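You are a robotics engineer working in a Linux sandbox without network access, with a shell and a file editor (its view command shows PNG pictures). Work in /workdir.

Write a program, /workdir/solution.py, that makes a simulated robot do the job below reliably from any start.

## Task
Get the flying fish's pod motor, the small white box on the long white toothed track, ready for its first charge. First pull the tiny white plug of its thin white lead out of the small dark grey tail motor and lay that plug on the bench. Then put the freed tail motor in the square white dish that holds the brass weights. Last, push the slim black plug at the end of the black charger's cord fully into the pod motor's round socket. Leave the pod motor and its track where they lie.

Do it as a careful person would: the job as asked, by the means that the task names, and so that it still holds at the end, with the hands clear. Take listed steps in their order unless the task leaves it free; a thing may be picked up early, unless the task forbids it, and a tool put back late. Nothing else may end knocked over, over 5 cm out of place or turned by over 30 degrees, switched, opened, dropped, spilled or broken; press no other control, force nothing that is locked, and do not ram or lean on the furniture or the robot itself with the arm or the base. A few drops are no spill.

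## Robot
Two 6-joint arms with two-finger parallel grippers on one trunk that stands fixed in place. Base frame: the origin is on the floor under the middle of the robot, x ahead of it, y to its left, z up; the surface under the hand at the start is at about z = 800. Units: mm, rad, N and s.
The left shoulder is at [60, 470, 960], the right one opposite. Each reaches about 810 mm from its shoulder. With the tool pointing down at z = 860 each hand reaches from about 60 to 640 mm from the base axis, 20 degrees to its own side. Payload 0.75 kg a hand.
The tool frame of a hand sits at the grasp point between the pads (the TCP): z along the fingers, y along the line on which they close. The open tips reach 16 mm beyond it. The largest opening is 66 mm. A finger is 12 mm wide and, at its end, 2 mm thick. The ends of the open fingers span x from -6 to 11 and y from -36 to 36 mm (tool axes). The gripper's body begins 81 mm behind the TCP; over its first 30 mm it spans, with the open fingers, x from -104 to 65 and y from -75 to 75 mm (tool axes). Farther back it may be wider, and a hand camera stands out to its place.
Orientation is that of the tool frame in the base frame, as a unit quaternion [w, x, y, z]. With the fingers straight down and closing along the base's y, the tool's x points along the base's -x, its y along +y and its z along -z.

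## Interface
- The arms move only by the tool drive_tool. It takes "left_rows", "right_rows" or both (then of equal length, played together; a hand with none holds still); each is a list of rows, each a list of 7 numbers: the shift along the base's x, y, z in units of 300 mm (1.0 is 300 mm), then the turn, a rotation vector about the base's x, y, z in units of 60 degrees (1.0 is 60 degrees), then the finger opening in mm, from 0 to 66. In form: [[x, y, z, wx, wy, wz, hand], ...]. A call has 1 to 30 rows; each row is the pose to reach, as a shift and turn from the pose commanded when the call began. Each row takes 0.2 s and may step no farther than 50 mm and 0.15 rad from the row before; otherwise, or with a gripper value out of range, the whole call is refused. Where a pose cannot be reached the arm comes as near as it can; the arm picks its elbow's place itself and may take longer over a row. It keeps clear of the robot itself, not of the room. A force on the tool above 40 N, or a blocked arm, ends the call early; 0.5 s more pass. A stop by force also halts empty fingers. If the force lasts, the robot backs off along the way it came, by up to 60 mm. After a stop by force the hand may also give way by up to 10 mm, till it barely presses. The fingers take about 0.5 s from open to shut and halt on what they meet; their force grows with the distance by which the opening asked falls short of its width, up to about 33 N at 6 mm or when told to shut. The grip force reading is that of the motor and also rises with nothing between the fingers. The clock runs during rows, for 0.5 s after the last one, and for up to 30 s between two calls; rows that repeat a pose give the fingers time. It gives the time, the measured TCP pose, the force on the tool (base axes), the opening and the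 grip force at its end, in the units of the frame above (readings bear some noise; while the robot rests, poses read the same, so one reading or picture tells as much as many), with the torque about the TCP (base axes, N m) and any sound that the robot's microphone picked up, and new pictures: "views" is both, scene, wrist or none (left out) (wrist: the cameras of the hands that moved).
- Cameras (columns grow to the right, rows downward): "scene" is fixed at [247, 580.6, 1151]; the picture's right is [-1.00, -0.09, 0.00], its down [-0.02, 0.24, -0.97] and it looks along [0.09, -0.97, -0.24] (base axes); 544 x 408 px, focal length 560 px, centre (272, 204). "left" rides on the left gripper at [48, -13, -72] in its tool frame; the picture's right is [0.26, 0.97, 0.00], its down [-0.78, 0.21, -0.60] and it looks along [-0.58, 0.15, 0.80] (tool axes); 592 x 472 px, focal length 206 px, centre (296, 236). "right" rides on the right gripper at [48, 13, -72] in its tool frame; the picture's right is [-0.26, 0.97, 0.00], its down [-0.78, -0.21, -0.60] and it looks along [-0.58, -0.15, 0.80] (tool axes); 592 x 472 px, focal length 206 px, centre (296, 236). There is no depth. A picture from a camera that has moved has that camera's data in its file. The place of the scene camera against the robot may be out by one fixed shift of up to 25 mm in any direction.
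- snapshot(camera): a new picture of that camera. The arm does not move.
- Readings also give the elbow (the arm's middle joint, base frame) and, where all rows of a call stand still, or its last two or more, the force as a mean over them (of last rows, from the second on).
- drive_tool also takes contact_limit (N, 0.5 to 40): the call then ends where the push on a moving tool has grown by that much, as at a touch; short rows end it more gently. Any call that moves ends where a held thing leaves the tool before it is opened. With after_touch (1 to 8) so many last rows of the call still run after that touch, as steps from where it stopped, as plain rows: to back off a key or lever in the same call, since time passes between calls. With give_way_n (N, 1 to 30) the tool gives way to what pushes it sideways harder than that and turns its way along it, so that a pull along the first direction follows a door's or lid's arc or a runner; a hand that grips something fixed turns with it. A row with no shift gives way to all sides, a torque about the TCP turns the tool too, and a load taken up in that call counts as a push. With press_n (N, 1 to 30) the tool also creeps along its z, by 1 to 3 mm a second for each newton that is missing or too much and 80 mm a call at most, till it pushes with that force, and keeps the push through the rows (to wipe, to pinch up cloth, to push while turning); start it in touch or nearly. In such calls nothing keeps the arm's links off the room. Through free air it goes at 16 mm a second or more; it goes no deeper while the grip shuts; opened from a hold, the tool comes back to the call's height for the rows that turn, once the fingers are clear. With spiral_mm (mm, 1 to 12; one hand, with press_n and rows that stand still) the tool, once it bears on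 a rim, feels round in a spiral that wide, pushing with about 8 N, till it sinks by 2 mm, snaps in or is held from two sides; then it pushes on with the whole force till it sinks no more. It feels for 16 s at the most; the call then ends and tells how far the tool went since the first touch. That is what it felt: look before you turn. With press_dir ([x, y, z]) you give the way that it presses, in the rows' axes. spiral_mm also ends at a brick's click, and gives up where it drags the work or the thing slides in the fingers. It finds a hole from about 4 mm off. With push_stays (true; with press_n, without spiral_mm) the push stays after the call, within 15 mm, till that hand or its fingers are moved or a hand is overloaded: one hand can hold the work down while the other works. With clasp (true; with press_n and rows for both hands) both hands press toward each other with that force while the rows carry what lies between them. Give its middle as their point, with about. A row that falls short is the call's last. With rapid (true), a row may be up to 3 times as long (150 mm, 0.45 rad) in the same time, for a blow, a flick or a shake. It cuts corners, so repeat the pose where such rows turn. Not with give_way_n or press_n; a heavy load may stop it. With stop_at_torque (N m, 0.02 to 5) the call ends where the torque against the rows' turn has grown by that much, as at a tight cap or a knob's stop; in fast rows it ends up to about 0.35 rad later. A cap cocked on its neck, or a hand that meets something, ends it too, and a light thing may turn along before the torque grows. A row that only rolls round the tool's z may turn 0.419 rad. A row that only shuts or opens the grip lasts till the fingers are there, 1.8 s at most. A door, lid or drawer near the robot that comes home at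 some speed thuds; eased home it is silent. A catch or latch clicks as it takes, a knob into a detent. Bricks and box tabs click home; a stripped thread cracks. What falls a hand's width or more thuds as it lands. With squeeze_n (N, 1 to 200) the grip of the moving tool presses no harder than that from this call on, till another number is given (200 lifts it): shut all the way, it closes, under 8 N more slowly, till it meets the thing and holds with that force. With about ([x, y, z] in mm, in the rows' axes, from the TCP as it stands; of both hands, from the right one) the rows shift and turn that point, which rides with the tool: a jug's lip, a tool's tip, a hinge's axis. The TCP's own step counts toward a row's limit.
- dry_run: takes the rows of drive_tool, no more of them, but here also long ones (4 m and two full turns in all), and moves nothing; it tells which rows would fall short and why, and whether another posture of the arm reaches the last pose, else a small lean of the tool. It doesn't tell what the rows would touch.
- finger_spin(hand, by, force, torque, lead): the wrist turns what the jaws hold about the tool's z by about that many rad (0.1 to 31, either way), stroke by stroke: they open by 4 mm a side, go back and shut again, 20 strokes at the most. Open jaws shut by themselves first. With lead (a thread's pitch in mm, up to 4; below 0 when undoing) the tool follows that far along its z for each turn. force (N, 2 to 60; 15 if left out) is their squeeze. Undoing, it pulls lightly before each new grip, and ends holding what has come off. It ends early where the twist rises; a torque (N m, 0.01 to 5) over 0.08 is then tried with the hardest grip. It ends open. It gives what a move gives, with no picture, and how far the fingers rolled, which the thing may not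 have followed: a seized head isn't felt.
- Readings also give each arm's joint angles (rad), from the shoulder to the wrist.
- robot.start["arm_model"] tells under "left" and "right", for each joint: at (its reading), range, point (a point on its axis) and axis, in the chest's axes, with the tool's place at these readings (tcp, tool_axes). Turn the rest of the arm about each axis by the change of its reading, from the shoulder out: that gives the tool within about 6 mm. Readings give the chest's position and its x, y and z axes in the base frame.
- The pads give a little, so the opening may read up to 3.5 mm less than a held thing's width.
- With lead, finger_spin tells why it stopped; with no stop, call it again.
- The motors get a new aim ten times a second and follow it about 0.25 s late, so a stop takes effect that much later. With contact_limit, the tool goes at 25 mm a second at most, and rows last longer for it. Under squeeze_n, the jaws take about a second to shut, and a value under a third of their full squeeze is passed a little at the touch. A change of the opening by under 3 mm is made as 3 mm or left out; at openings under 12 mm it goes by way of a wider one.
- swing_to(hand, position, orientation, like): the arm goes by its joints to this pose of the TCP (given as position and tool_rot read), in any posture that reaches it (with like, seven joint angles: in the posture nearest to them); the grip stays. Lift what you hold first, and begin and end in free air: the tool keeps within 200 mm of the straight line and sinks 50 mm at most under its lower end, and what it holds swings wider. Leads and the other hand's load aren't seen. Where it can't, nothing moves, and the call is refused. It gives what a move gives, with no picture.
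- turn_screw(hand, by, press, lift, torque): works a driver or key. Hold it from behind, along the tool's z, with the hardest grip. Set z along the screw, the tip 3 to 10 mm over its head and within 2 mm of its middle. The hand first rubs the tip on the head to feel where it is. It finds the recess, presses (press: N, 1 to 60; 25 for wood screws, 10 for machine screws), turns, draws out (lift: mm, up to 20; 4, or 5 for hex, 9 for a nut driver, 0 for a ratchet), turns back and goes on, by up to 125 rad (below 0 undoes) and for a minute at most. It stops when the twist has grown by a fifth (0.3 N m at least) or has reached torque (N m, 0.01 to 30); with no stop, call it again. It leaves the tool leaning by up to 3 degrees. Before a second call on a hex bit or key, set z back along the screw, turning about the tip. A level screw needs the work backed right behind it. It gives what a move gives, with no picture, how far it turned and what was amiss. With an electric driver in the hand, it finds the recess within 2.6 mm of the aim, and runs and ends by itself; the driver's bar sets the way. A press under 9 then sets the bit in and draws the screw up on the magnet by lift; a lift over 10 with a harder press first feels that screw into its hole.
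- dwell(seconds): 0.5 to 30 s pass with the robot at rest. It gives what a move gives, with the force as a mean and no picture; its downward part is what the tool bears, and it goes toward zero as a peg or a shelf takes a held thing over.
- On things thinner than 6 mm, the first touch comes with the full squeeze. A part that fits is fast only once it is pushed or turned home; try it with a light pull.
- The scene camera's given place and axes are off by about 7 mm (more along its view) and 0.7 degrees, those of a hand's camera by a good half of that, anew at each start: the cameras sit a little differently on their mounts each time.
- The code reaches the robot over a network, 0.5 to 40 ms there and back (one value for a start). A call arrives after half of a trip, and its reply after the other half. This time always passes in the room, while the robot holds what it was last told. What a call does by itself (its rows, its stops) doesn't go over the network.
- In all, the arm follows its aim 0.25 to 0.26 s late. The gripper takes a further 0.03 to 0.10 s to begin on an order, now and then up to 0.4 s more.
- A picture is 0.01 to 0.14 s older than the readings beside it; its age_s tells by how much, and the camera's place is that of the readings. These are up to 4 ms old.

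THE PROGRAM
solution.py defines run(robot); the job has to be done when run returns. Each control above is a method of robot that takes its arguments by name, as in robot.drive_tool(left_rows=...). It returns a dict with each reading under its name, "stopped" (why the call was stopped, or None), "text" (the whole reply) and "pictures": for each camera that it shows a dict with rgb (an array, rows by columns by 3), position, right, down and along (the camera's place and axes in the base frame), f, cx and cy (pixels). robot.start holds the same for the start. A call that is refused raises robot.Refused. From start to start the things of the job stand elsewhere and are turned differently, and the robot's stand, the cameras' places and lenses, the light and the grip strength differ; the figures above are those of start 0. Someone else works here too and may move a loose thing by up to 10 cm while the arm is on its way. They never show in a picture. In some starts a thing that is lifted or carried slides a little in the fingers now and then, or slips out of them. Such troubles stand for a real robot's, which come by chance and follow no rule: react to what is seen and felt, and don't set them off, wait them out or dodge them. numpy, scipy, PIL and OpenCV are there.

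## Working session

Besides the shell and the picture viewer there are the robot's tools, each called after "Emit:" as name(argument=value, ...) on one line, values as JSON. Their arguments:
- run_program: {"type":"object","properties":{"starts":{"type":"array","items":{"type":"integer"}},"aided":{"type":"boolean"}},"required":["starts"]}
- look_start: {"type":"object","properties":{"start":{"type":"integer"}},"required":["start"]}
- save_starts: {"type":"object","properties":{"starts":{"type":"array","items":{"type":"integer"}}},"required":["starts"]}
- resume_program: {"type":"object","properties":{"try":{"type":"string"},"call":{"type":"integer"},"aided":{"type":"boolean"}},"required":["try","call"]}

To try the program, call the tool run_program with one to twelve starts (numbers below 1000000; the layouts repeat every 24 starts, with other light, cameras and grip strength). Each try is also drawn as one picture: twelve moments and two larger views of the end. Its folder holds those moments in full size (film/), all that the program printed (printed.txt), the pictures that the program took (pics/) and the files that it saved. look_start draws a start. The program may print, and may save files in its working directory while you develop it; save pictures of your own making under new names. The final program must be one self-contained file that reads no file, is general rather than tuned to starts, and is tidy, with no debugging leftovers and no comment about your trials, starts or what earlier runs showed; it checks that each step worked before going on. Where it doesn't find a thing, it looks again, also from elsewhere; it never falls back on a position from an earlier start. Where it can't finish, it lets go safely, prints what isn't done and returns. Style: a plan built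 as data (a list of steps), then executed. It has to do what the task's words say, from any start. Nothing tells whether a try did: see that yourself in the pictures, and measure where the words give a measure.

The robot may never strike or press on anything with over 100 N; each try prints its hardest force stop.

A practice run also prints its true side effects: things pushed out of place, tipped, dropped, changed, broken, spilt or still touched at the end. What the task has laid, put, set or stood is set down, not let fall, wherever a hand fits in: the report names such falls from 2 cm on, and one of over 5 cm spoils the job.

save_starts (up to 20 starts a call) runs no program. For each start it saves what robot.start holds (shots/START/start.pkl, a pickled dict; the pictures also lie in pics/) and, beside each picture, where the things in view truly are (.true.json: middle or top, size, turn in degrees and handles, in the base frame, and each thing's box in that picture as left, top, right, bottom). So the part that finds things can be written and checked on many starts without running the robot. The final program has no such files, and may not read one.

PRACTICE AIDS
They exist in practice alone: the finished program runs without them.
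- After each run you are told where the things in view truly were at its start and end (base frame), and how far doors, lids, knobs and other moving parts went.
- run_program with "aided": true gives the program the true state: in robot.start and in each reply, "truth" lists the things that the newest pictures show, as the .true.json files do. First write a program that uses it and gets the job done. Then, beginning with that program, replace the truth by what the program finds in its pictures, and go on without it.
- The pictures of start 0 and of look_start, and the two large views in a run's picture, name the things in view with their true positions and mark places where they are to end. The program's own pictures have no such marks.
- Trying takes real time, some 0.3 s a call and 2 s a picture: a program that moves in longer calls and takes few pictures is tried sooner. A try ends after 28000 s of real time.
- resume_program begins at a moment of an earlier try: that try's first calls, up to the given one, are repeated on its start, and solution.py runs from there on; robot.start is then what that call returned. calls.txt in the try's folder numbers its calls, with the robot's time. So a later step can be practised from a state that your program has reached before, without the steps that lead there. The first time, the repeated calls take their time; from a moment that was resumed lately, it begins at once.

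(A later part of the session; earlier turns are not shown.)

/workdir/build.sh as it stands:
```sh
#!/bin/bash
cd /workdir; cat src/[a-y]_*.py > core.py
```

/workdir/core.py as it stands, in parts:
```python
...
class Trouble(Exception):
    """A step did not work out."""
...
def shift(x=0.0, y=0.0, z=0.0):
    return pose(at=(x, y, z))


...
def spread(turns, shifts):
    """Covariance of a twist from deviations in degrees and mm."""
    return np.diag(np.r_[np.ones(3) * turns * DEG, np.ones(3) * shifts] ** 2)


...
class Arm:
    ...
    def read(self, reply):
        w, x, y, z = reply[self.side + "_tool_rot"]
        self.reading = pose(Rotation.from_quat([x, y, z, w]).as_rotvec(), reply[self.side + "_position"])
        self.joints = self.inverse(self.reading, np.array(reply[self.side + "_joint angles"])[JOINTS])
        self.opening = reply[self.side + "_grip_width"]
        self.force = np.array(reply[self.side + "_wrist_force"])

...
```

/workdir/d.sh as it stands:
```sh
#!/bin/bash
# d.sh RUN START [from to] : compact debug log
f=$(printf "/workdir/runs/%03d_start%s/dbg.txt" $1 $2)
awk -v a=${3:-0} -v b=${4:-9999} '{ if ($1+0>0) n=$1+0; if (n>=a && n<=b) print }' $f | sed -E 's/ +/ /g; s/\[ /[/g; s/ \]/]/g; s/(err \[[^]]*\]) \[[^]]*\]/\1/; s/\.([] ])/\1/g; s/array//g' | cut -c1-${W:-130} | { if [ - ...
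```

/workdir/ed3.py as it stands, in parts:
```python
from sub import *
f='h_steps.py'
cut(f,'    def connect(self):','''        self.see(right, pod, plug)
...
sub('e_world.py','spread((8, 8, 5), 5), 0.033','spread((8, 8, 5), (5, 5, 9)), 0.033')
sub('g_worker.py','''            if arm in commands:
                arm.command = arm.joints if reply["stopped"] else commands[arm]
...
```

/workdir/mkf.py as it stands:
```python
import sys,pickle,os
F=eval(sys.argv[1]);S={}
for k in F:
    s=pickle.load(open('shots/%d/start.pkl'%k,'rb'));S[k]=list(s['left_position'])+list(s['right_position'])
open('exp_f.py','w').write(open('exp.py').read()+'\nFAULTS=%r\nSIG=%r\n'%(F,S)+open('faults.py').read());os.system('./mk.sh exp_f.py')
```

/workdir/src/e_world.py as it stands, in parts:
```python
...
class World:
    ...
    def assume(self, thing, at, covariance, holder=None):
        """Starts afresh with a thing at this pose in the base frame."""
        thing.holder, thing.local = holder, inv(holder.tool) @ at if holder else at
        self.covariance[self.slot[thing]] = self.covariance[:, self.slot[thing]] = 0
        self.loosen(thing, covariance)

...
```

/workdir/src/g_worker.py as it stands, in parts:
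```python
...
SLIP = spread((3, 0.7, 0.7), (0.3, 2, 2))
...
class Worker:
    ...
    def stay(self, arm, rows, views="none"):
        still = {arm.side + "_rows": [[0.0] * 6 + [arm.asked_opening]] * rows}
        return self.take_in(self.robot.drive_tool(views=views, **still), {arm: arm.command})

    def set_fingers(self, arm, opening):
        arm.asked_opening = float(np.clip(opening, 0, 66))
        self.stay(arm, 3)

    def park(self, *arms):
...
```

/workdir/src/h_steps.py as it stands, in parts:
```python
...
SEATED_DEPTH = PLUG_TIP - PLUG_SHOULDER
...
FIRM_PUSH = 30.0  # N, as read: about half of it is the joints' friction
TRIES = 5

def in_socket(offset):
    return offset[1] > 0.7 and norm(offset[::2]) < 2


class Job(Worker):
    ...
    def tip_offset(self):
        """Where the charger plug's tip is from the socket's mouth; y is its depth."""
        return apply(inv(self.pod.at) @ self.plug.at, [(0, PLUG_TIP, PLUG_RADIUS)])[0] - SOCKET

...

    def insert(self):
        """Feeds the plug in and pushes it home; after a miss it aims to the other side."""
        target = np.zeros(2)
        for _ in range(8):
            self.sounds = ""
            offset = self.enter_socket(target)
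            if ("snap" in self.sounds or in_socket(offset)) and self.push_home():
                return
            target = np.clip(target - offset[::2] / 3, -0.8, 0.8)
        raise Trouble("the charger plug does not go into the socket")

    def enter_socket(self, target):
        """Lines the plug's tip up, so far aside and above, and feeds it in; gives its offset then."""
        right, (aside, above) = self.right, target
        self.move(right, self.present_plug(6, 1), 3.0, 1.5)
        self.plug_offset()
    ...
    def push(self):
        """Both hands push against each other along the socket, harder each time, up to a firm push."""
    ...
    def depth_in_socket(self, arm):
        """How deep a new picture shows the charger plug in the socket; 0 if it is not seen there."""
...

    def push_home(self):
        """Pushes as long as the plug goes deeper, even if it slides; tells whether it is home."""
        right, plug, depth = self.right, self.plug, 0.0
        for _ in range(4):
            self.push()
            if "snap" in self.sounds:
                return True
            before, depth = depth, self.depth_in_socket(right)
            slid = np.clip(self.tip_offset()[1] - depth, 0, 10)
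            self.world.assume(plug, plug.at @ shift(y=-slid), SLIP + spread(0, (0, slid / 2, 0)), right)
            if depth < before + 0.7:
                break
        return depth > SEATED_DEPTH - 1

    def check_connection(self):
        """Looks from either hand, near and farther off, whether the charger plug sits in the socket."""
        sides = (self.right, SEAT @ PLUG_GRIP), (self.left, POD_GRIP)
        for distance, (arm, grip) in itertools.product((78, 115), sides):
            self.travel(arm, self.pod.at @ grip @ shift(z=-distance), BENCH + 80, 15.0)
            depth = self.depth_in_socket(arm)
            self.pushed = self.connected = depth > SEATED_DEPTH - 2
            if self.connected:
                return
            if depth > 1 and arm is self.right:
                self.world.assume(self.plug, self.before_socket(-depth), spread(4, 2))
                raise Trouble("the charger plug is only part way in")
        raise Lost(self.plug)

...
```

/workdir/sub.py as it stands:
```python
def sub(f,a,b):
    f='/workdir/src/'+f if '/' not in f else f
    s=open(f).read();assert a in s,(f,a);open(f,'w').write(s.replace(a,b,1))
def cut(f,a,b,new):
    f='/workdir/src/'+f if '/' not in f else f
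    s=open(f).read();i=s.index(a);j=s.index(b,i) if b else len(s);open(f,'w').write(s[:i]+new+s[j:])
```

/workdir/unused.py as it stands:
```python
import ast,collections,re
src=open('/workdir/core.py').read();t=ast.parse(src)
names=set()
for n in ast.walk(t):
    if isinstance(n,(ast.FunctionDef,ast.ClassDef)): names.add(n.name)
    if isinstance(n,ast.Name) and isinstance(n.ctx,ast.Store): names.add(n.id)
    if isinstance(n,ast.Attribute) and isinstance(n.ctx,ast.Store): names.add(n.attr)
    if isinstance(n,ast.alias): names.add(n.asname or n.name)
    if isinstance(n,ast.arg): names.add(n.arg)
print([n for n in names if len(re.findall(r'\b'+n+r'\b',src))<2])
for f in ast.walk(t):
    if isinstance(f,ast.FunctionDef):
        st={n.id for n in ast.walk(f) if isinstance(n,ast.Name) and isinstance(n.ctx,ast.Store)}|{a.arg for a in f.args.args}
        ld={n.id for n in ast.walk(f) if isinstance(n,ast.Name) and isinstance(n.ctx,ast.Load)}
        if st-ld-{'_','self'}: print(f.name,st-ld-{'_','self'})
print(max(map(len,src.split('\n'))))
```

```bash
cd /workdir; Q=1 W=150 ./d.sh 30 1 221 300 | grep -v 'search char lean'
```

```text
221 look l | pod d131 q0.90 s0.77 e1.3/0.4 m2 | char d127 q0.42 s0.57 e0.5/1.0 m1
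 REL [-0.1 2.1 -0.2] [0.8 0.2 -0.4]
 -> [-0.1 2.1 -0.2]
== push_home t 359.8
Trouble INJECT weak grip
== push t 362.0
== depth_in_socket t 371.6
230 look r | pod d123 q0.72 s0.59 e2.6/0.7 m1
 -> 9.414627193018188
== push t 372.3
== depth_in_socket t 378.7
237 look r | pod d124 q0.75 s0.59 e2.1/0.9 m1
 -> 9.65264027680381
 -> True
238 fingers r 24 -> 23.7 0.1 [341.2 4.7 831.7] F [-2 -3 -3]
241 fingers l 58 -> 58.1 0.0 [349.7 46.4 831] F [-0 1 -7]
== check_connection t 388.5
== depth_in_socket t 389.6
245 look r | pod d203 q0.83 s0.98 e5.1/1.3 m4 | tail d235 q0.56 s0.79 e8.2/1.6 m5 | char d174 q0.28 s1.00 e1.6/3.7 m2 X
 -> 0.0
== depth_in_socket t 392.1
247 look l | pod d204 q0.93 s1.00 e9.8/2.0 m5 | char d204 q0.34 s1.00 e10.2/1.5 m5 X
 -> 0.0
== depth_in_socket t 394.4
249 look r | pod d239 q0.84 s1.00 e1.0/0.2 m0 | tail d267 q0.57 s0.81 e1.2/0.4 m2 | char d206 q0.23 s1.00 e2.0/3.5 m1 X
 -> 0.0
== depth_in_socket t 396.8
251 look l | pod d242 q0.94 s1.00 e0.9/0.3 m0 | dish d245 q0.85 s0.63 e2.2/0.4 m1 | tail d235 q0.68 s0.60 e1.5/0.3 m3 | char d237 q0.33 s1.00 e9.6/0.9
 -> 0.0
Trouble on the way to push the charger's plug into the pod motor's socket: the charger plug is not to be seen
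== clear_hands t 397.5
== survey t 410.6
255 look l | dish d257 q0.83 s1.00 e2.3/1.0 m0 | tail d250 q0.67 s1.00 e1.7/0.9 m1
 search char 0.57/0.89@568,216,-88 0.40/1.00@548,310,-30 0.36/0.92@585,300,-31
256 look r
 search char 0.50/1.00@502,-368,-62 0.49/1.00@502,-368,-61 0.47/1.00@505,-375,-61
258 look l | pod d275 q0.92 s1.00 e2.3/0.7 m1 | dish d325 q0.73 s1.00 e1.9/0.2 m1 | tail d307 q0.56 s1.00 e0.4/0.3 m0
 search char 0.37/1.00@437,53,-168 0.32/1.00@488,140,-80 0.32/1.00@432,49,13
259 look r
 search char 0.42/0.97@435,54,112 0.39/0.83@448,77,-68 0.36/1.00@479,-362,125
261 look l
 search char 0.29/1.00@573,292,-24 0.28/1.00@507,249,-75 0.26/1.00@530,302,6
262 look r
 search char 0.35/1.00@484,-366,114 0.35/1.00@517,-357,-108 0.32/1.00@503,-140,33
264 look l | pod d274 q0.81 s1.00 e2.5/0.2 m0 | dish d324 q0.79 s0.89 e0.5/0.1 m0 | tail d308 q0.54 s1.00 e0.3/0.3 m0
 search char 0.47/1.00@424,127,105 0.41/1.00@447,85,-154 0.35/1.00@447,92,23
265 look r
 search char 0.42/1.00@526,-352,-94 0.34/1.00@363,-103,178 0.34/1.00@368,-96,175
Trouble on the way to push the charger's plug into the pod motor's socket: the charger plug is not to be seen
== clear_hands t 458.6
== survey t 469.7
269 look l | dish d271 q0.90 s1.00 e3.1/0.5 m0 | tail d260 q0.60 s1.00 e0.9/0.7 m1
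 search char 0.45/1.00@437,75,-165 0.44/1.00@427,70,18 0.40/1.00@415,117,110
270 look r
 search char 0.44/1.00@504,-372,-57 0.42/1.00@508,-379,-57 0.33/1.00@490,47,105
272 look l | pod d291 q0.93 s1.00 e3.7/0.4 m1 | dish d342 q0.71 s1.00 e3.2/0.3 m1 | tail d324 q0.56 s1.00 e0.7/0.3 m1
 search char 0.71/1.00@315,-18,38 0.53/1.00@372,-12,-1 0.36/1.00@372,-19,-179
273 look r | pod d354 q0.82 s0.80 e7.3/0.5 m1 | tail d404 q0.46 s0.87 e2.1/0.1 m2 | char d309 q0.74 s0.65 e1.7/0.4 m2
== connect t 492.2
277 look r | char d134 q0.65 s1.00 e10.4/1.0 m4 | pod d152 q0.80 s0.87 e1.0/1.0 m2
279 look r | char d133 q0.66 s1.00 e0.5/0.1 m0 | pod d145 q0.79 s0.87 e0.2/0.1 m0
281 look r | char d109 q0.64 s1.00 e1.4/0.1 m1 | pod d121 q0.78 s0.67 e0.4/0.0 m0
285 look r | char d94 q0.64 s1.00 e0.8/0.1 m0
290 fingers r 0 -> 7.4 32.9 [314.9 -19 804.4] F [3 3 3]
291 look r | char d94 q0.57 s0.45 e0.1/0.8 m0
295 look r | pod d158 q0.79 s0.60 e2.4/0.7 m1 | char d94 q0.74 s0.45 e1.1/0.9 m0
299 look l | pod d172 q0.92 s1.00 e1.7/0.7 m1
```

```bash
cd /workdir; cat > ed4.py <<'EOF'
from sub import *
f='h_steps.py'
cut(f,'    def insert(self):','        raise Trouble("the charger plug does not go','''    def insert(self):
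        """Feeds the plug in and pushes it home; after a miss it aims to the other side.

        The plug is home when it snaps in, or when it is seen at its full depth for a second time.
        """
        target, seen_home = np.zeros(2), 0
        for _ in range(8):
            self.sounds = ""
            offset = self.enter_socket(target)
            if "snap" in self.sounds or in_socket(offset):
                seen_home += self.push_home() > SEATED_DEPTH - 1
            if "snap" in self.sounds or seen_home == 2:
                return
            target = np.clip(target - offset[::2] / 3, -0.8, 0.8)
''')
cut(f,'    def push_home(self):','    def check_connection','''    def push_home(self):
        """Pushes as long as the plug goes deeper, even if it slides in the fingers; gives its depth."""
        right, plug, depth = self.right, self.plug, 0.0
        for _ in range(4):
            self.push()
            if "snap" in self.sounds:
                return SEATED_DEPTH
            before, depth = depth, self.depth_in_socket(right)
            slid = np.clip(self.tip_offset()[1] - depth, 0, 10)
            self.world.assume(plug, plug.at @ shift(y=-slid), SLIP + spread(0, (0, 4, 0)), right)
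            if depth < before + 0.7:
                break
        return depth

''')
sub(f,'TRIES = 5','TRIES = 6')
sub('g_worker.py','''        self.stay(arm, 3)
''','''        if self.stay(arm, 3)["stopped"]:
            self.stay(arm, 3)
''')
EOF
python3 ed4.py; python3 mkf.py "{0:['slide2'],1:['slide4'],2:['slide4'],4:['slide2','plug_50']}"; python3 unused.py
```

```text
[]
on_pod_outline {'x'}
110
```

Emit:
run_program(starts=[0,1,2,4], aided=true)

```text
start 0: the program ran to its end; ended at 505 s after 315 calls; force stops 1, the hardest at 40 N; side effects: none; picture: runs/031_start0/film.png
truly, at the start (base frame, mm): tail motor middle [490.0, -130.0, 813.0], turned 0.0 degrees; parts dish middle [459.0, -18.0, 811.0], turned 95.0 degrees; charger plug middle [370.0, -261.0, 805.0], turned 0.0 degrees; pod motor middle [354.0, -24.0, 823.0], turned 0.0 degrees; toothed track middle [350.0, -25.0, 802.0], slid to -0.0 (shut -130.0, open 140.0); brass ballast weight middle [439.0, -20.0, 811.0], turned 95.0 degrees; brass ballast weight middle [457.0, 2.0, 811.0], turned 95.0 degrees; brass ballast weight middle [481.0, -36.0, 811.0], turned 95.0 degrees; rocker arm middle [490.0, -130.0, 840.0], turned to 0.0 degrees (shut 0.0, open 35.0); battery lid catch middle [493.0, 177.0, 832.0], slid to 0.0 (shut 0.0, open 7.0); charger cord middle [346.0, -399.0, 803.0]; battery lid middle [496.0, 210.0, 829.0], turned to -0.0 degrees (shut 0.0, open 105.0); dive key middle [536.0, 177.0, 829.0], slid to -0.0 (shut 0.0, open 2.0); tail lead middle [524.0, -117.0, 804.0]; climb key middle [559.0, 177.0, 829.0], slid to -0.0 (shut 0.0, open 2.0); remote control middle [530.0, 210.0, 814.0], turned -90.0 degrees
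truly, at the end (base frame, mm): tail motor middle [457.0, 6.0, 817.0], turned 95.0 degrees; parts dish middle [460.0, -17.0, 811.0], turned 96.0 degrees; charger plug middle [347.0, -60.0, 830.0], turned 0.0 degrees; pod motor middle [358.0, -23.0, 823.0], turned 0.0 degrees; charger cord middle [343.0, -351.0, 805.0]; pod power switch middle [351.0, -16.0, 843.0], slid to 0.0 (shut 0.0, open 6.0); remote control middle [530.0, 210.0, 814.0], turned -90.0 degrees; toothed track middle [354.0, -24.0, 802.0], slid to -0.0 (shut -130.0, open 140.0); climb key middle [559.0, 177.0, 829.0], slid to -0.0 (shut 0.0, open 2.0); tail lead middle [526.0, -111.0, 803.0]; brass ballast weight middle [441.0, -19.0, 811.0], turned 96.0 degrees; rocker arm middle [457.0, 6.0, 844.0], turned to 0.0 degrees (shut 0.0, open 35.0); brass ballast weight middle [482.0, -35.0, 811.0], turned 96.0 degrees; brass ballast weight middle [467.0, -19.0, 811.0], turned 96.0 degrees
truly, parts that move: toothed track slides from -130 (shut) to 140 (open) mm: -0 at the start, -0 to -0 on the way, -0 at the end; rocker arm turns from 0 (shut) to 35 (open) degrees: 0 at the start, 0 to 0 on the way, 0 at the end; battery lid catch slides from 0 (shut) to 7 (open) mm: 0 at the start, 0 to 0 on the way, 0 at the end; battery lid turns from 0 (shut) to 105 (open) degrees: -0 at the start, -0 to -0 on the way, -0 at the end; dive key slides from 0 (shut) to 2 (open) mm: -0 at the start, -0 to -0 on the way, -0 at the end; climb key slides from 0 (shut) to 2 (open) mm: -0 at the start, -0 to -0 on the way, -0 at the end; tail right key slides from 0 (shut) to 2 (open) mm: -0 at the start, -0 to -0 on the way, -0 at the end; pod power switch slides from 0 (shut) to 6 (open) mm: 0 at the start, 0 to 0 on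 the way, 0 at the end
-1 Trouble INJECT 0 ['slide2']
205 Trouble INJECT weak grip
225 Trouble on the way to push the charger's plug into the pod motor's socket: the charger plug has slid too far back between the fingers
315 The job is done.

start 1: the program ran to its end; ended at 531 s after 338 calls; force stops 0; side effects: none; picture: runs/031_start1/film.png
truly, at the start (base frame, mm): tail motor middle [490.0, -80.0, 813.0], turned 0.0 degrees; parts dish middle [458.0, 76.0, 811.0], turned -76.0 degrees; charger plug middle [370.0, -211.0, 805.0], turned 0.0 degrees; pod motor middle [354.0, 26.0, 823.0], turned 0.0 degrees; toothed track middle [350.0, 25.0, 802.0], slid to -0.0 (shut -130.0, open 140.0); brass ballast weight middle [434.0, 91.0, 811.0], turned -76.0 degrees; brass ballast weight middle [463.0, 57.0, 811.0], turned -76.0 degrees; brass ballast weight middle [477.0, 81.0, 811.0], turned -76.0 degrees; rocker arm middle [490.0, -80.0, 840.0], turned to 0.0 degrees (shut 0.0, open 35.0); charger cord middle [346.0, -349.0, 803.0]; battery lid catch middle [493.0, 227.0, 832.0], slid to 0.0 (shut 0.0, open 7.0); battery lid middle [496.0, 260.0, 829.0], turned to -0.0 degrees (shut 0.0, open 105.0); dive key middle [536.0, 227.0, 829.0], slid to -0.0 (shut 0.0, open 2.0); tail lead middle [521.0, -62.0, 804.0]; climb key middle [559.0, 227.0, 829.0], slid to -0.0 (shut 0.0, open 2.0); remote control middle [530.0, 260.0, 814.0], turned -90.0 degrees
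truly, at the end (base frame, mm): tail motor middle [437.0, 68.0, 817.0], turned 15.0 degrees; parts dish middle [462.0, 73.0, 811.0], turned -75.0 degrees; charger plug middle [352.0, -16.0, 830.0], turned 0.0 degrees; pod motor middle [362.0, 22.0, 823.0], turned 0.0 degrees; charger cord middle [343.0, -304.0, 805.0]; battery lid catch middle [493.0, 227.0, 832.0], slid to 0.0 (shut 0.0, open 7.0); battery lid middle [496.0, 260.0, 829.0], turned to -0.0 degrees (shut 0.0, open 105.0); rocker arm middle [437.0, 68.0, 844.0], turned to 0.0 degrees (shut 0.0, open 35.0); pod power switch middle [355.0, 29.0, 843.0], slid to 0.0 (shut 0.0, open 6.0); battery charger middle [509.0, -397.0, 815.0], turned -2.0 degrees; dive key middle [536.0, 227.0, 829.0], slid to -0.0 (shut 0.0, open 2.0); remote control middle [530.0, 260.0, 814.0], turned -90.0 degrees; tail right key middle [548.0, 281.0, 829.0], slid to -0.0 (shut 0.0, open 2.0); tail left key middle [548.0, 303.0, 829.0], slid to -0.0 (shut 0.0, open 2.0); brass ballast weight middle [461.0, 93.0, 811.0], turned -75.0 degrees; climb key middle [559.0, 227.0, 829.0], slid to -0.0 (shut 0.0, open 2.0)
truly, parts that move: toothed track slides from -130 (shut) to 140 (open) mm: -0 at the start, -0.1 to -0 on the way, -0.1 at the end; rocker arm turns from 0 (shut) to 35 (open) degrees: 0 at the start, 0 to 0 on the way, 0 at the end; battery lid catch slides from 0 (shut) to 7 (open) mm: 0 at the start, 0 to 0 on the way, 0 at the end; battery lid turns from 0 (shut) to 105 (open) degrees: -0 at the start, -0 to -0 on the way, -0 at the end; dive key slides from 0 (shut) to 2 (open) mm: -0 at the start, -0 to -0 on the way, -0 at the end; climb key slides from 0 (shut) to 2 (open) mm: -0 at the start, -0 to -0 on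 the way, -0 at the end; tail right key slides from 0 (shut) to 2 (open) mm: -0 at the start, -0 to -0 on the way, -0 at the end; pod power switch slides from 0 (shut) to 6 (open) mm: 0 at the start, 0 to 0 on the way, 0 at the end
-1 Trouble INJECT 1 ['slide4']
211 Trouble INJECT weak grip
231 Trouble on the way to push the charger's plug into the pod motor's socket: the charger plug has slid too far back between the fingers
338 The job is done.

start 2: the program ran to its end; ended at 509 s after 327 calls; force stops 0; side effects: none; picture: runs/031_start2/film.png
truly, at the start (base frame, mm): tail motor middle [540.0, -80.0, 813.0], turned 0.0 degrees; parts dish middle [540.0, 112.0, 811.0], turned -74.0 degrees; charger plug middle [420.0, -211.0, 805.0], turned 0.0 degrees; pod motor middle [404.0, 26.0, 823.0], turned 0.0 degrees; toothed track middle [400.0, 25.0, 802.0], slid to -0.0 (shut -130.0, open 140.0); brass ballast weight middle [515.0, 126.0, 811.0], turned -74.0 degrees; battery lid catch middle [543.0, 227.0, 832.0], slid to 0.0 (shut 0.0, open 7.0); brass ballast weight middle [546.0, 93.0, 811.0], turned -74.0 degrees; brass ballast weight middle [559.0, 118.0, 811.0], turned -74.0 degrees; battery lid middle [546.0, 260.0, 829.0], turned to -0.0 degrees (shut 0.0, open 105.0); dive key middle [586.0, 227.0, 829.0], slid to -0.0 (shut 0.0, open 2.0); remote power switch middle [577.0, 264.0, 831.0], slid to 0.0 (shut 0.0, open 8.0); charger cord middle [396.0, -349.0, 803.0]; remote control middle [580.0, 260.0, 814.0], turned -90.0 degrees; climb key middle [609.0, 227.0, 829.0], slid to -0.0 (shut 0.0, open 2.0); rocker arm middle [540.0, -80.0, 840.0], turned to 0.0 degrees (shut 0.0, open 35.0)
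truly, at the end (base frame, mm): tail motor middle [517.0, 103.0, 817.0], turned 16.0 degrees; parts dish middle [542.0, 110.0, 811.0], turned -73.0 degrees; charger plug middle [399.0, -14.0, 830.0], turned -1.0 degrees; pod motor middle [410.0, 24.0, 823.0], turned -1.0 degrees; charger cord middle [392.0, -303.0, 805.0]; battery lid catch middle [543.0, 227.0, 832.0], slid to 0.0 (shut 0.0, open 7.0); battery lid middle [546.0, 260.0, 829.0], turned to -0.0 degrees (shut 0.0, open 105.0); pod power switch middle [404.0, 31.0, 843.0], slid to 0.0 (shut 0.0, open 6.0); rocker arm middle [517.0, 103.0, 844.0], turned to 0.0 degrees (shut 0.0, open 35.0); remote power switch middle [577.0, 264.0, 831.0], slid to 0.0 (shut 0.0, open 8.0); battery charger middle [559.0, -397.0, 815.0], turned -2.0 degrees; dive key middle [586.0, 227.0, 829.0], slid to -0.0 (shut 0.0, open 2.0); toothed track middle [406.0, 22.0, 802.0], slid to -0.0 (shut -130.0, open 140.0); brass ballast weight middle [541.0, 131.0, 811.0], turned -72.0 degrees; remote control middle [580.0, 260.0, 814.0], turned -90.0 degrees; tail right key middle [598.0, 281.0, 829.0], slid to -0.0 (shut 0.0, open 2.0)
truly, parts that move: toothed track slides from -130 (shut) to 140 (open) mm: -0 at the start, -0 to -0 on the way, -0 at the end; battery lid catch slides from 0 (shut) to 7 (open) mm: 0 at the start, 0 to 0 on the way, 0 at the end; battery lid turns from 0 (shut) to 105 (open) degrees: -0 at the start, -0 to -0 on the way, -0 at the end; dive key slides from 0 (shut) to 2 (open) mm: -0 at the start, -0 to -0 on the way, -0 at the end; remote power switch slides from 0 (shut) to 8 (open) mm: 0 at the start, 0 to 0 on the way, 0 at the end; climb key slides from 0 (shut) to 2 (open) mm: -0 at the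 start, -0 to -0 on the way, -0 at the end; rocker arm turns from 0 (shut) to 35 (open) degrees: 0 at the start, 0 to 0 on the way, 0 at the end; pod power switch slides from 0 (shut) to 6 (open) mm: 0 at the start, 0 to 0 on the way, 0 at the end
-1 Trouble INJECT 2 ['slide4']
213 Trouble INJECT weak grip
233 Trouble on the way to push the charger's plug into the pod motor's socket: the charger plug has slid too far back between the fingers
327 The job is done.

start 4: the program ran to its end; ended at 595 s after 382 calls; force stops 0; side effects: none; picture: runs/031_start4/film.png
truly, at the start (base frame, mm): tail motor middle [490.0, -80.0, 813.0], turned 0.0 degrees; parts dish middle [460.0, 104.0, 811.0], turned 52.0 degrees; charger plug middle [370.0, -211.0, 805.0], turned 0.0 degrees; pod motor middle [354.0, 26.0, 823.0], turned 0.0 degrees; charger cord middle [346.0, -349.0, 803.0]; brass ballast weight middle [444.0, 116.0, 811.0], turned 52.0 degrees; toothed track middle [350.0, 25.0, 802.0], slid to -0.0 (shut -130.0, open 140.0); brass ballast weight middle [464.0, 76.0, 811.0], turned 52.0 degrees; brass ballast weight middle [472.0, 120.0, 811.0], turned 52.0 degrees; battery lid catch middle [493.0, 227.0, 832.0], slid to 0.0 (shut 0.0, open 7.0); battery charger middle [509.0, -397.0, 815.0], turned -2.0 degrees; rocker arm middle [490.0, -80.0, 840.0], turned to -0.0 degrees (shut 0.0, open 35.0); battery lid middle [496.0, 260.0, 829.0], turned to -0.0 degrees (shut 0.0, open 105.0); dive key middle [536.0, 227.0, 829.0], slid to -0.0 (shut 0.0, open 2.0); climb key middle [559.0, 227.0, 829.0], slid to -0.0 (shut 0.0, open 2.0); remote control middle [530.0, 260.0, 814.0], turned -90.0 degrees
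truly, at the end (base frame, mm): tail motor middle [482.0, 86.0, 817.0], turned -38.0 degrees; parts dish middle [462.0, 102.0, 811.0], turned 53.0 degrees; charger plug middle [349.0, -7.0, 830.0], turned 1.0 degrees; pod motor middle [359.0, 31.0, 823.0], turned 0.0 degrees; charger cord middle [346.0, -299.0, 805.0]; battery lid middle [496.0, 260.0, 829.0], turned to -0.0 degrees (shut 0.0, open 105.0); battery lid catch middle [493.0, 227.0, 832.0], slid to 0.0 (shut 0.0, open 7.0); pod power switch middle [352.0, 38.0, 843.0], slid to -0.0 (shut 0.0, open 6.0); brass ballast weight middle [446.0, 114.0, 811.0], turned 53.0 degrees; battery charger middle [509.0, -397.0, 815.0], turned -2.0 degrees; remote control middle [530.0, 260.0, 814.0], turned -90.0 degrees; brass ballast weight middle [474.0, 117.0, 811.0], turned 53.0 degrees; brass ballast weight middle [447.0, 88.0, 811.0], turned 53.0 degrees; rocker arm middle [482.0, 86.0, 844.0], turned to -0.0 degrees (shut 0.0, open 35.0); toothed track middle [355.0, 29.0, 802.0], slid to -0.0 (shut -130.0, open 140.0); tail lead middle [526.0, -62.0, 803.0]
truly, parts that move: toothed track slides from -130 (shut) to 140 (open) mm: -0 at the start, -0 to -0 on the way, -0 at the end; battery lid catch slides from 0 (shut) to 7 (open) mm: 0 at the start, 0 to 0 on the way, 0 at the end; rocker arm turns from 0 (shut) to 35 (open) degrees: -0 at the start, -0 to -0 on the way, -0 at the end; battery lid turns from 0 (shut) to 105 (open) degrees: -0 at the start, -0 to -0 on the way, -0 at the end; dive key slides from 0 (shut) to 2 (open) mm: -0 at the start, -0 to -0 on the way, -0 at the end; climb key slides from 0 (shut) to 2 (open) mm: -0 at the start, -0 to -0 on the way, -0 at the end; tail right key slides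 from 0 (shut) to 2 (open) mm: -0 at the start, -0 to -0 on the way, -0 at the end; remote power switch slides from 0 (shut) to 8 (open) mm: 0 at the start, 0 to 0 on the way, 0 at the end
-1 Trouble INJECT 4 ['slide2', 'plug_50']
177 Trouble INJECT drop [342.8 -67.3 832.8]
179 Trouble on the way to push the charger's plug into the pod motor's socket: the charger plug has slipped out of the fingers
249 Trouble INJECT weak grip
262 Trouble on the way to push the charger's plug into the pod motor's socket: the charger plug has slid too far back between the fingers
382 The job is done.
```

```bash
cd /workdir && ./build.sh && cp core.py solution.py && wc -l solution.py && python3 unused.py; python3 -c "import ast;ast.parse(open('solution.py').read())"; grep -n -i "truth\|debug\|open(\|pickle\|fault" solution.py | head
```

```text
1630 solution.py
[]
on_pod_outline {'x'}
110
426:        random = np.random.default_rng(0)
447:    return max(filter(None, matches), key=lambda match: match.merit, default=None)
906:    return max(options, key=lambda option: option[0], default=(-1, None, None, None))
1366:            score, *how = max(options, key=lambda option: option[0], default=[-1])
```

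Emit:
run_program(starts=[60,61,62,63,64,65,66,67,68,69,70,71])

```text
start 60: the program ran to its end; ended at 376 s after 224 calls; force stops 0; side effects: none; picture: runs/032_start60/film.png
truly, at the start (base frame, mm): tail motor middle [490.0, -130.0, 813.0], turned 0.0 degrees; parts dish middle [478.0, 60.0, 811.0], turned -127.0 degrees; charger plug middle [370.0, -261.0, 805.0], turned 0.0 degrees; pod motor middle [354.0, -24.0, 823.0], turned 0.0 degrees; toothed track middle [350.0, -25.0, 802.0], slid to -0.0 (shut -130.0, open 140.0); brass ballast weight middle [466.0, 44.0, 811.0], turned -127.0 degrees; brass ballast weight middle [474.0, 88.0, 811.0], turned -127.0 degrees; charger cord middle [346.0, -399.0, 803.0]; battery lid catch middle [493.0, 177.0, 832.0], slid to 0.0 (shut 0.0, open 7.0); brass ballast weight middle [494.0, 48.0, 811.0], turned -127.0 degrees; rocker arm middle [490.0, -130.0, 840.0], turned to 0.0 degrees (shut 0.0, open 35.0); battery lid middle [496.0, 210.0, 829.0], turned to -0.0 degrees (shut 0.0, open 105.0); dive key middle [536.0, 177.0, 829.0], slid to -0.0 (shut 0.0, open 2.0); battery charger middle [509.0, -447.0, 815.0], turned -2.0 degrees; climb key middle [559.0, 177.0, 829.0], slid to -0.0 (shut 0.0, open 2.0); remote control middle [530.0, 210.0, 814.0], turned -90.0 degrees
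truly, at the end (base frame, mm): tail motor middle [457.0, 73.0, 817.0], turned -37.0 degrees; parts dish middle [478.0, 59.0, 811.0], turned -126.0 degrees; charger plug middle [347.0, -60.0, 830.0], turned 0.0 degrees; pod motor middle [358.0, -22.0, 823.0], turned 0.0 degrees; charger cord middle [345.0, -354.0, 805.0]; battery lid middle [496.0, 210.0, 829.0], turned to -0.0 degrees (shut 0.0, open 105.0); battery lid catch middle [493.0, 177.0, 832.0], slid to 0.0 (shut 0.0, open 7.0); rocker arm middle [457.0, 73.0, 844.0], turned to 0.0 degrees (shut 0.0, open 35.0); pod power switch middle [351.0, -15.0, 843.0], slid to 0.0 (shut 0.0, open 6.0); remote control middle [530.0, 210.0, 814.0], turned -90.0 degrees; dive key middle [536.0, 177.0, 829.0], slid to -0.0 (shut 0.0, open 2.0); battery charger middle [509.0, -447.0, 815.0], turned -2.0 degrees; toothed track middle [354.0, -24.0, 802.0], slid to 0.2 (shut -130.0, open 140.0); climb key middle [559.0, 177.0, 829.0], slid to -0.0 (shut 0.0, open 2.0); tail lead middle [524.0, -105.0, 803.0]; brass ballast weight middle [495.0, 72.0, 811.0], turned -126.0 degrees
truly, parts that move: toothed track slides from -130 (shut) to 140 (open) mm: -0 at the start, -0 to 0.2 on the way, 0.2 at the end; battery lid catch slides from 0 (shut) to 7 (open) mm: 0 at the start, 0 to 0 on the way, 0 at the end; rocker arm turns from 0 (shut) to 35 (open) degrees: 0 at the start, 0 to 0 on the way, 0 at the end; battery lid turns from 0 (shut) to 105 (open) degrees: -0 at the start, -0 to -0 on the way, -0 at the end; dive key slides from 0 (shut) to 2 (open) mm: -0 at the start, -0 to -0 on the way, -0 at the end; climb key slides from 0 (shut) to 2 (open) mm: -0 at the start, -0 to -0 on the way, -0 at the end; tail right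 key slides from 0 (shut) to 2 (open) mm: -0 at the start, -0 to -0 on the way, -0 at the end; remote power switch slides from 0 (shut) to 8 (open) mm: 0 at the start, 0 to 0 on the way, 0 at the end
The job is done.

start 61: the program ran to its end; ended at 379 s after 212 calls; force stops 0; side effects: none; picture: runs/032_start61/film.png
truly, at the start (base frame, mm): tail motor middle [490.0, -130.0, 813.0], turned 0.0 degrees; parts dish middle [458.0, 1.0, 811.0], turned -41.0 degrees; charger plug middle [370.0, -261.0, 805.0], turned 0.0 degrees; pod motor middle [354.0, -24.0, 823.0], turned 0.0 degrees; toothed track middle [350.0, -25.0, 802.0], slid to -0.0 (shut -130.0, open 140.0); brass ballast weight middle [430.0, -1.0, 811.0], turned -41.0 degrees; brass ballast weight middle [471.0, 16.0, 811.0], turned -41.0 degrees; brass ballast weight middle [473.0, -12.0, 811.0], turned -41.0 degrees; charger cord middle [346.0, -399.0, 803.0]; rocker arm middle [490.0, -130.0, 840.0], turned to -0.0 degrees (shut 0.0, open 35.0); battery lid catch middle [493.0, 177.0, 832.0], slid to 0.0 (shut 0.0, open 7.0); battery charger middle [509.0, -447.0, 815.0], turned -2.0 degrees; battery lid middle [496.0, 210.0, 829.0], turned to -0.0 degrees (shut 0.0, open 105.0); dive key middle [536.0, 177.0, 829.0], slid to -0.0 (shut 0.0, open 2.0); tail lead middle [521.0, -114.0, 804.0]; climb key middle [559.0, 177.0, 829.0], slid to -0.0 (shut 0.0, open 2.0)
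truly, at the end (base frame, mm): tail lead plug middle [486.0, -151.0, 803.0], turned 33.0 degrees; tail motor middle [444.0, -18.0, 817.0], turned 49.0 degrees; parts dish middle [460.0, 0.0, 811.0], turned -41.0 degrees; charger plug middle [346.0, -62.0, 830.0], turned 0.0 degrees; pod motor middle [356.0, -24.0, 823.0], turned 0.0 degrees; charger cord middle [346.0, -357.0, 805.0]; battery lid catch middle [493.0, 177.0, 832.0], slid to 0.0 (shut 0.0, open 7.0); pod power switch middle [349.0, -17.0, 843.0], slid to 0.0 (shut 0.0, open 6.0); remote control middle [530.0, 210.0, 814.0], turned -90.0 degrees; battery charger middle [509.0, -447.0, 815.0], turned -2.0 degrees; toothed track middle [352.0, -26.0, 802.0], slid to 0.2 (shut -130.0, open 140.0); climb key middle [559.0, 177.0, 829.0], slid to -0.0 (shut 0.0, open 2.0); rocker arm middle [444.0, -18.0, 844.0], turned to -0.0 degrees (shut 0.0, open 35.0); tail lead middle [528.0, -105.0, 803.0]; brass ballast weight middle [448.0, 17.0, 811.0], turned -40.0 degrees; brass ballast weight middle [473.0, 16.0, 811.0], turned -41.0 degrees
truly, parts that move: toothed track slides from -130 (shut) to 140 (open) mm: -0 at the start, -0 to 0.2 on the way, 0.2 at the end; rocker arm turns from 0 (shut) to 35 (open) degrees: -0 at the start, -0 to -0 on the way, -0 at the end; battery lid catch slides from 0 (shut) to 7 (open) mm: 0 at the start, 0 to 0 on the way, 0 at the end; battery lid turns from 0 (shut) to 105 (open) degrees: -0 at the start, -0 to -0 on the way, -0 at the end; dive key slides from 0 (shut) to 2 (open) mm: -0 at the start, -0 to -0 on the way, -0 at the end; climb key slides from 0 (shut) to 2 (open) mm: -0 at the start, -0 to -0 on the way, -0 at the end; tail right key slides from 0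 (shut) to 2 (open) mm: -0 at the start, -0 to -0 on the way, -0 at the end; pod power switch slides from 0 (shut) to 6 (open) mm: 0 at the start, 0 to 0 on the way, 0 at the end
The job is done.

start 62: the program ran to its end; ended at 380 s after 218 calls; force stops 0; side effects: none; picture: runs/032_start62/film.png
truly, at the start (base frame, mm): tail motor middle [490.0, -130.0, 813.0], turned 0.0 degrees; parts dish middle [487.0, 11.0, 811.0], turned -146.0 degrees; charger plug middle [370.0, -261.0, 805.0], turned 0.0 degrees; pod motor middle [354.0, -24.0, 823.0], turned 0.0 degrees; toothed track middle [350.0, -25.0, 802.0], slid to -0.0 (shut -130.0, open 140.0); brass ballast weight middle [470.0, 0.0, 811.0], turned -146.0 degrees; brass ballast weight middle [493.0, 39.0, 811.0], turned -146.0 degrees; brass ballast weight middle [498.0, -6.0, 811.0], turned -146.0 degrees; battery lid catch middle [493.0, 177.0, 832.0], slid to 0.0 (shut 0.0, open 7.0); rocker arm middle [490.0, -130.0, 840.0], turned to 0.0 degrees (shut 0.0, open 35.0); battery lid middle [496.0, 210.0, 829.0], turned to -0.0 degrees (shut 0.0, open 105.0); dive key middle [536.0, 177.0, 829.0], slid to -0.0 (shut 0.0, open 2.0); charger cord middle [346.0, -399.0, 803.0]; climb key middle [559.0, 177.0, 829.0], slid to -0.0 (shut 0.0, open 2.0); tail lead middle [521.0, -112.0, 804.0]; remote control middle [530.0, 210.0, 814.0], turned -90.0 degrees
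truly, at the end (base frame, mm): tail motor middle [474.0, 34.0, 817.0], turned 124.0 degrees; parts dish middle [488.0, 13.0, 811.0], turned -147.0 degrees; charger plug middle [348.0, -60.0, 830.0], turned 1.0 degrees; pod motor middle [359.0, -23.0, 823.0], turned 0.0 degrees; charger cord middle [346.0, -355.0, 805.0]; battery lid middle [496.0, 210.0, 829.0], turned to -0.0 degrees (shut 0.0, open 105.0); battery lid catch middle [493.0, 177.0, 832.0], slid to 0.0 (shut 0.0, open 7.0); pod power switch middle [352.0, -16.0, 843.0], slid to 0.0 (shut 0.0, open 6.0); remote control middle [530.0, 210.0, 814.0], turned -90.0 degrees; dive key middle [536.0, 177.0, 829.0], slid to -0.0 (shut 0.0, open 2.0); battery charger middle [509.0, -447.0, 815.0], turned -2.0 degrees; channel switch middle [560.0, 206.0, 831.0], slid to 8.0 (shut 0.0, open 8.0); toothed track middle [355.0, -24.0, 802.0], slid to 0.2 (shut -130.0, open 140.0); climb key middle [559.0, 177.0, 829.0], slid to -0.0 (shut 0.0, open 2.0); rocker arm middle [474.0, 34.0, 844.0], turned to -0.0 degrees (shut 0.0, open 35.0); tail lead middle [528.0, -103.0, 803.0]
truly, parts that move: toothed track slides from -130 (shut) to 140 (open) mm: -0 at the start, -0 to 0.2 on the way, 0.2 at the end; battery lid catch slides from 0 (shut) to 7 (open) mm: 0 at the start, 0 to 0 on the way, 0 at the end; rocker arm turns from 0 (shut) to 35 (open) degrees: 0 at the start, 0 to 0 on the way, -0 at the end; battery lid turns from 0 (shut) to 105 (open) degrees: -0 at the start, -0 to -0 on the way, -0 at the end; dive key slides from 0 (shut) to 2 (open) mm: -0 at the start, -0 to -0 on the way, -0 at the end; climb key slides from 0 (shut) to 2 (open) mm: -0 at the start, -0 to -0 on the way, -0 at the end;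 channel switch slides from 0 (shut) to 8 (open) mm: 8 at the start, 8 to 8 on the way, 8 at the end; remote power switch slides from 0 (shut) to 8 (open) mm: 0 at the start, 0 to 0 on the way, 0 at the end
The job is done.

start 63: the program ran to its end; ended at 410 s after 254 calls; force stops 0; side effects: none; picture: runs/032_start63/film.png
truly, at the start (base frame, mm): tail lead plug middle [490.0, -169.0, 817.0], turned 0.0 degrees; tail motor middle [490.0, -130.0, 813.0], turned 0.0 degrees; parts dish middle [458.0, 60.0, 811.0], turned -108.0 degrees; charger plug middle [370.0, -261.0, 805.0], turned 0.0 degrees; pod motor middle [354.0, -24.0, 823.0], turned 0.0 degrees; toothed track middle [350.0, -25.0, 802.0], slid to -0.0 (shut -130.0, open 140.0); brass ballast weight middle [452.0, 41.0, 811.0], turned -108.0 degrees; brass ballast weight middle [445.0, 85.0, 811.0], turned -108.0 degrees; brass ballast weight middle [477.0, 54.0, 811.0], turned -108.0 degrees; charger cord middle [346.0, -399.0, 803.0]; rocker arm middle [490.0, -130.0, 840.0], turned to -0.0 degrees (shut 0.0, open 35.0); battery charger middle [509.0, -447.0, 815.0], turned -2.0 degrees; battery lid catch middle [493.0, 177.0, 832.0], slid to 0.0 (shut 0.0, open 7.0); battery lid middle [496.0, 210.0, 829.0], turned to -0.0 degrees (shut 0.0, open 105.0); tail lead middle [520.0, -113.0, 804.0]; dive key middle [536.0, 177.0, 829.0], slid to -0.0 (shut 0.0, open 2.0)
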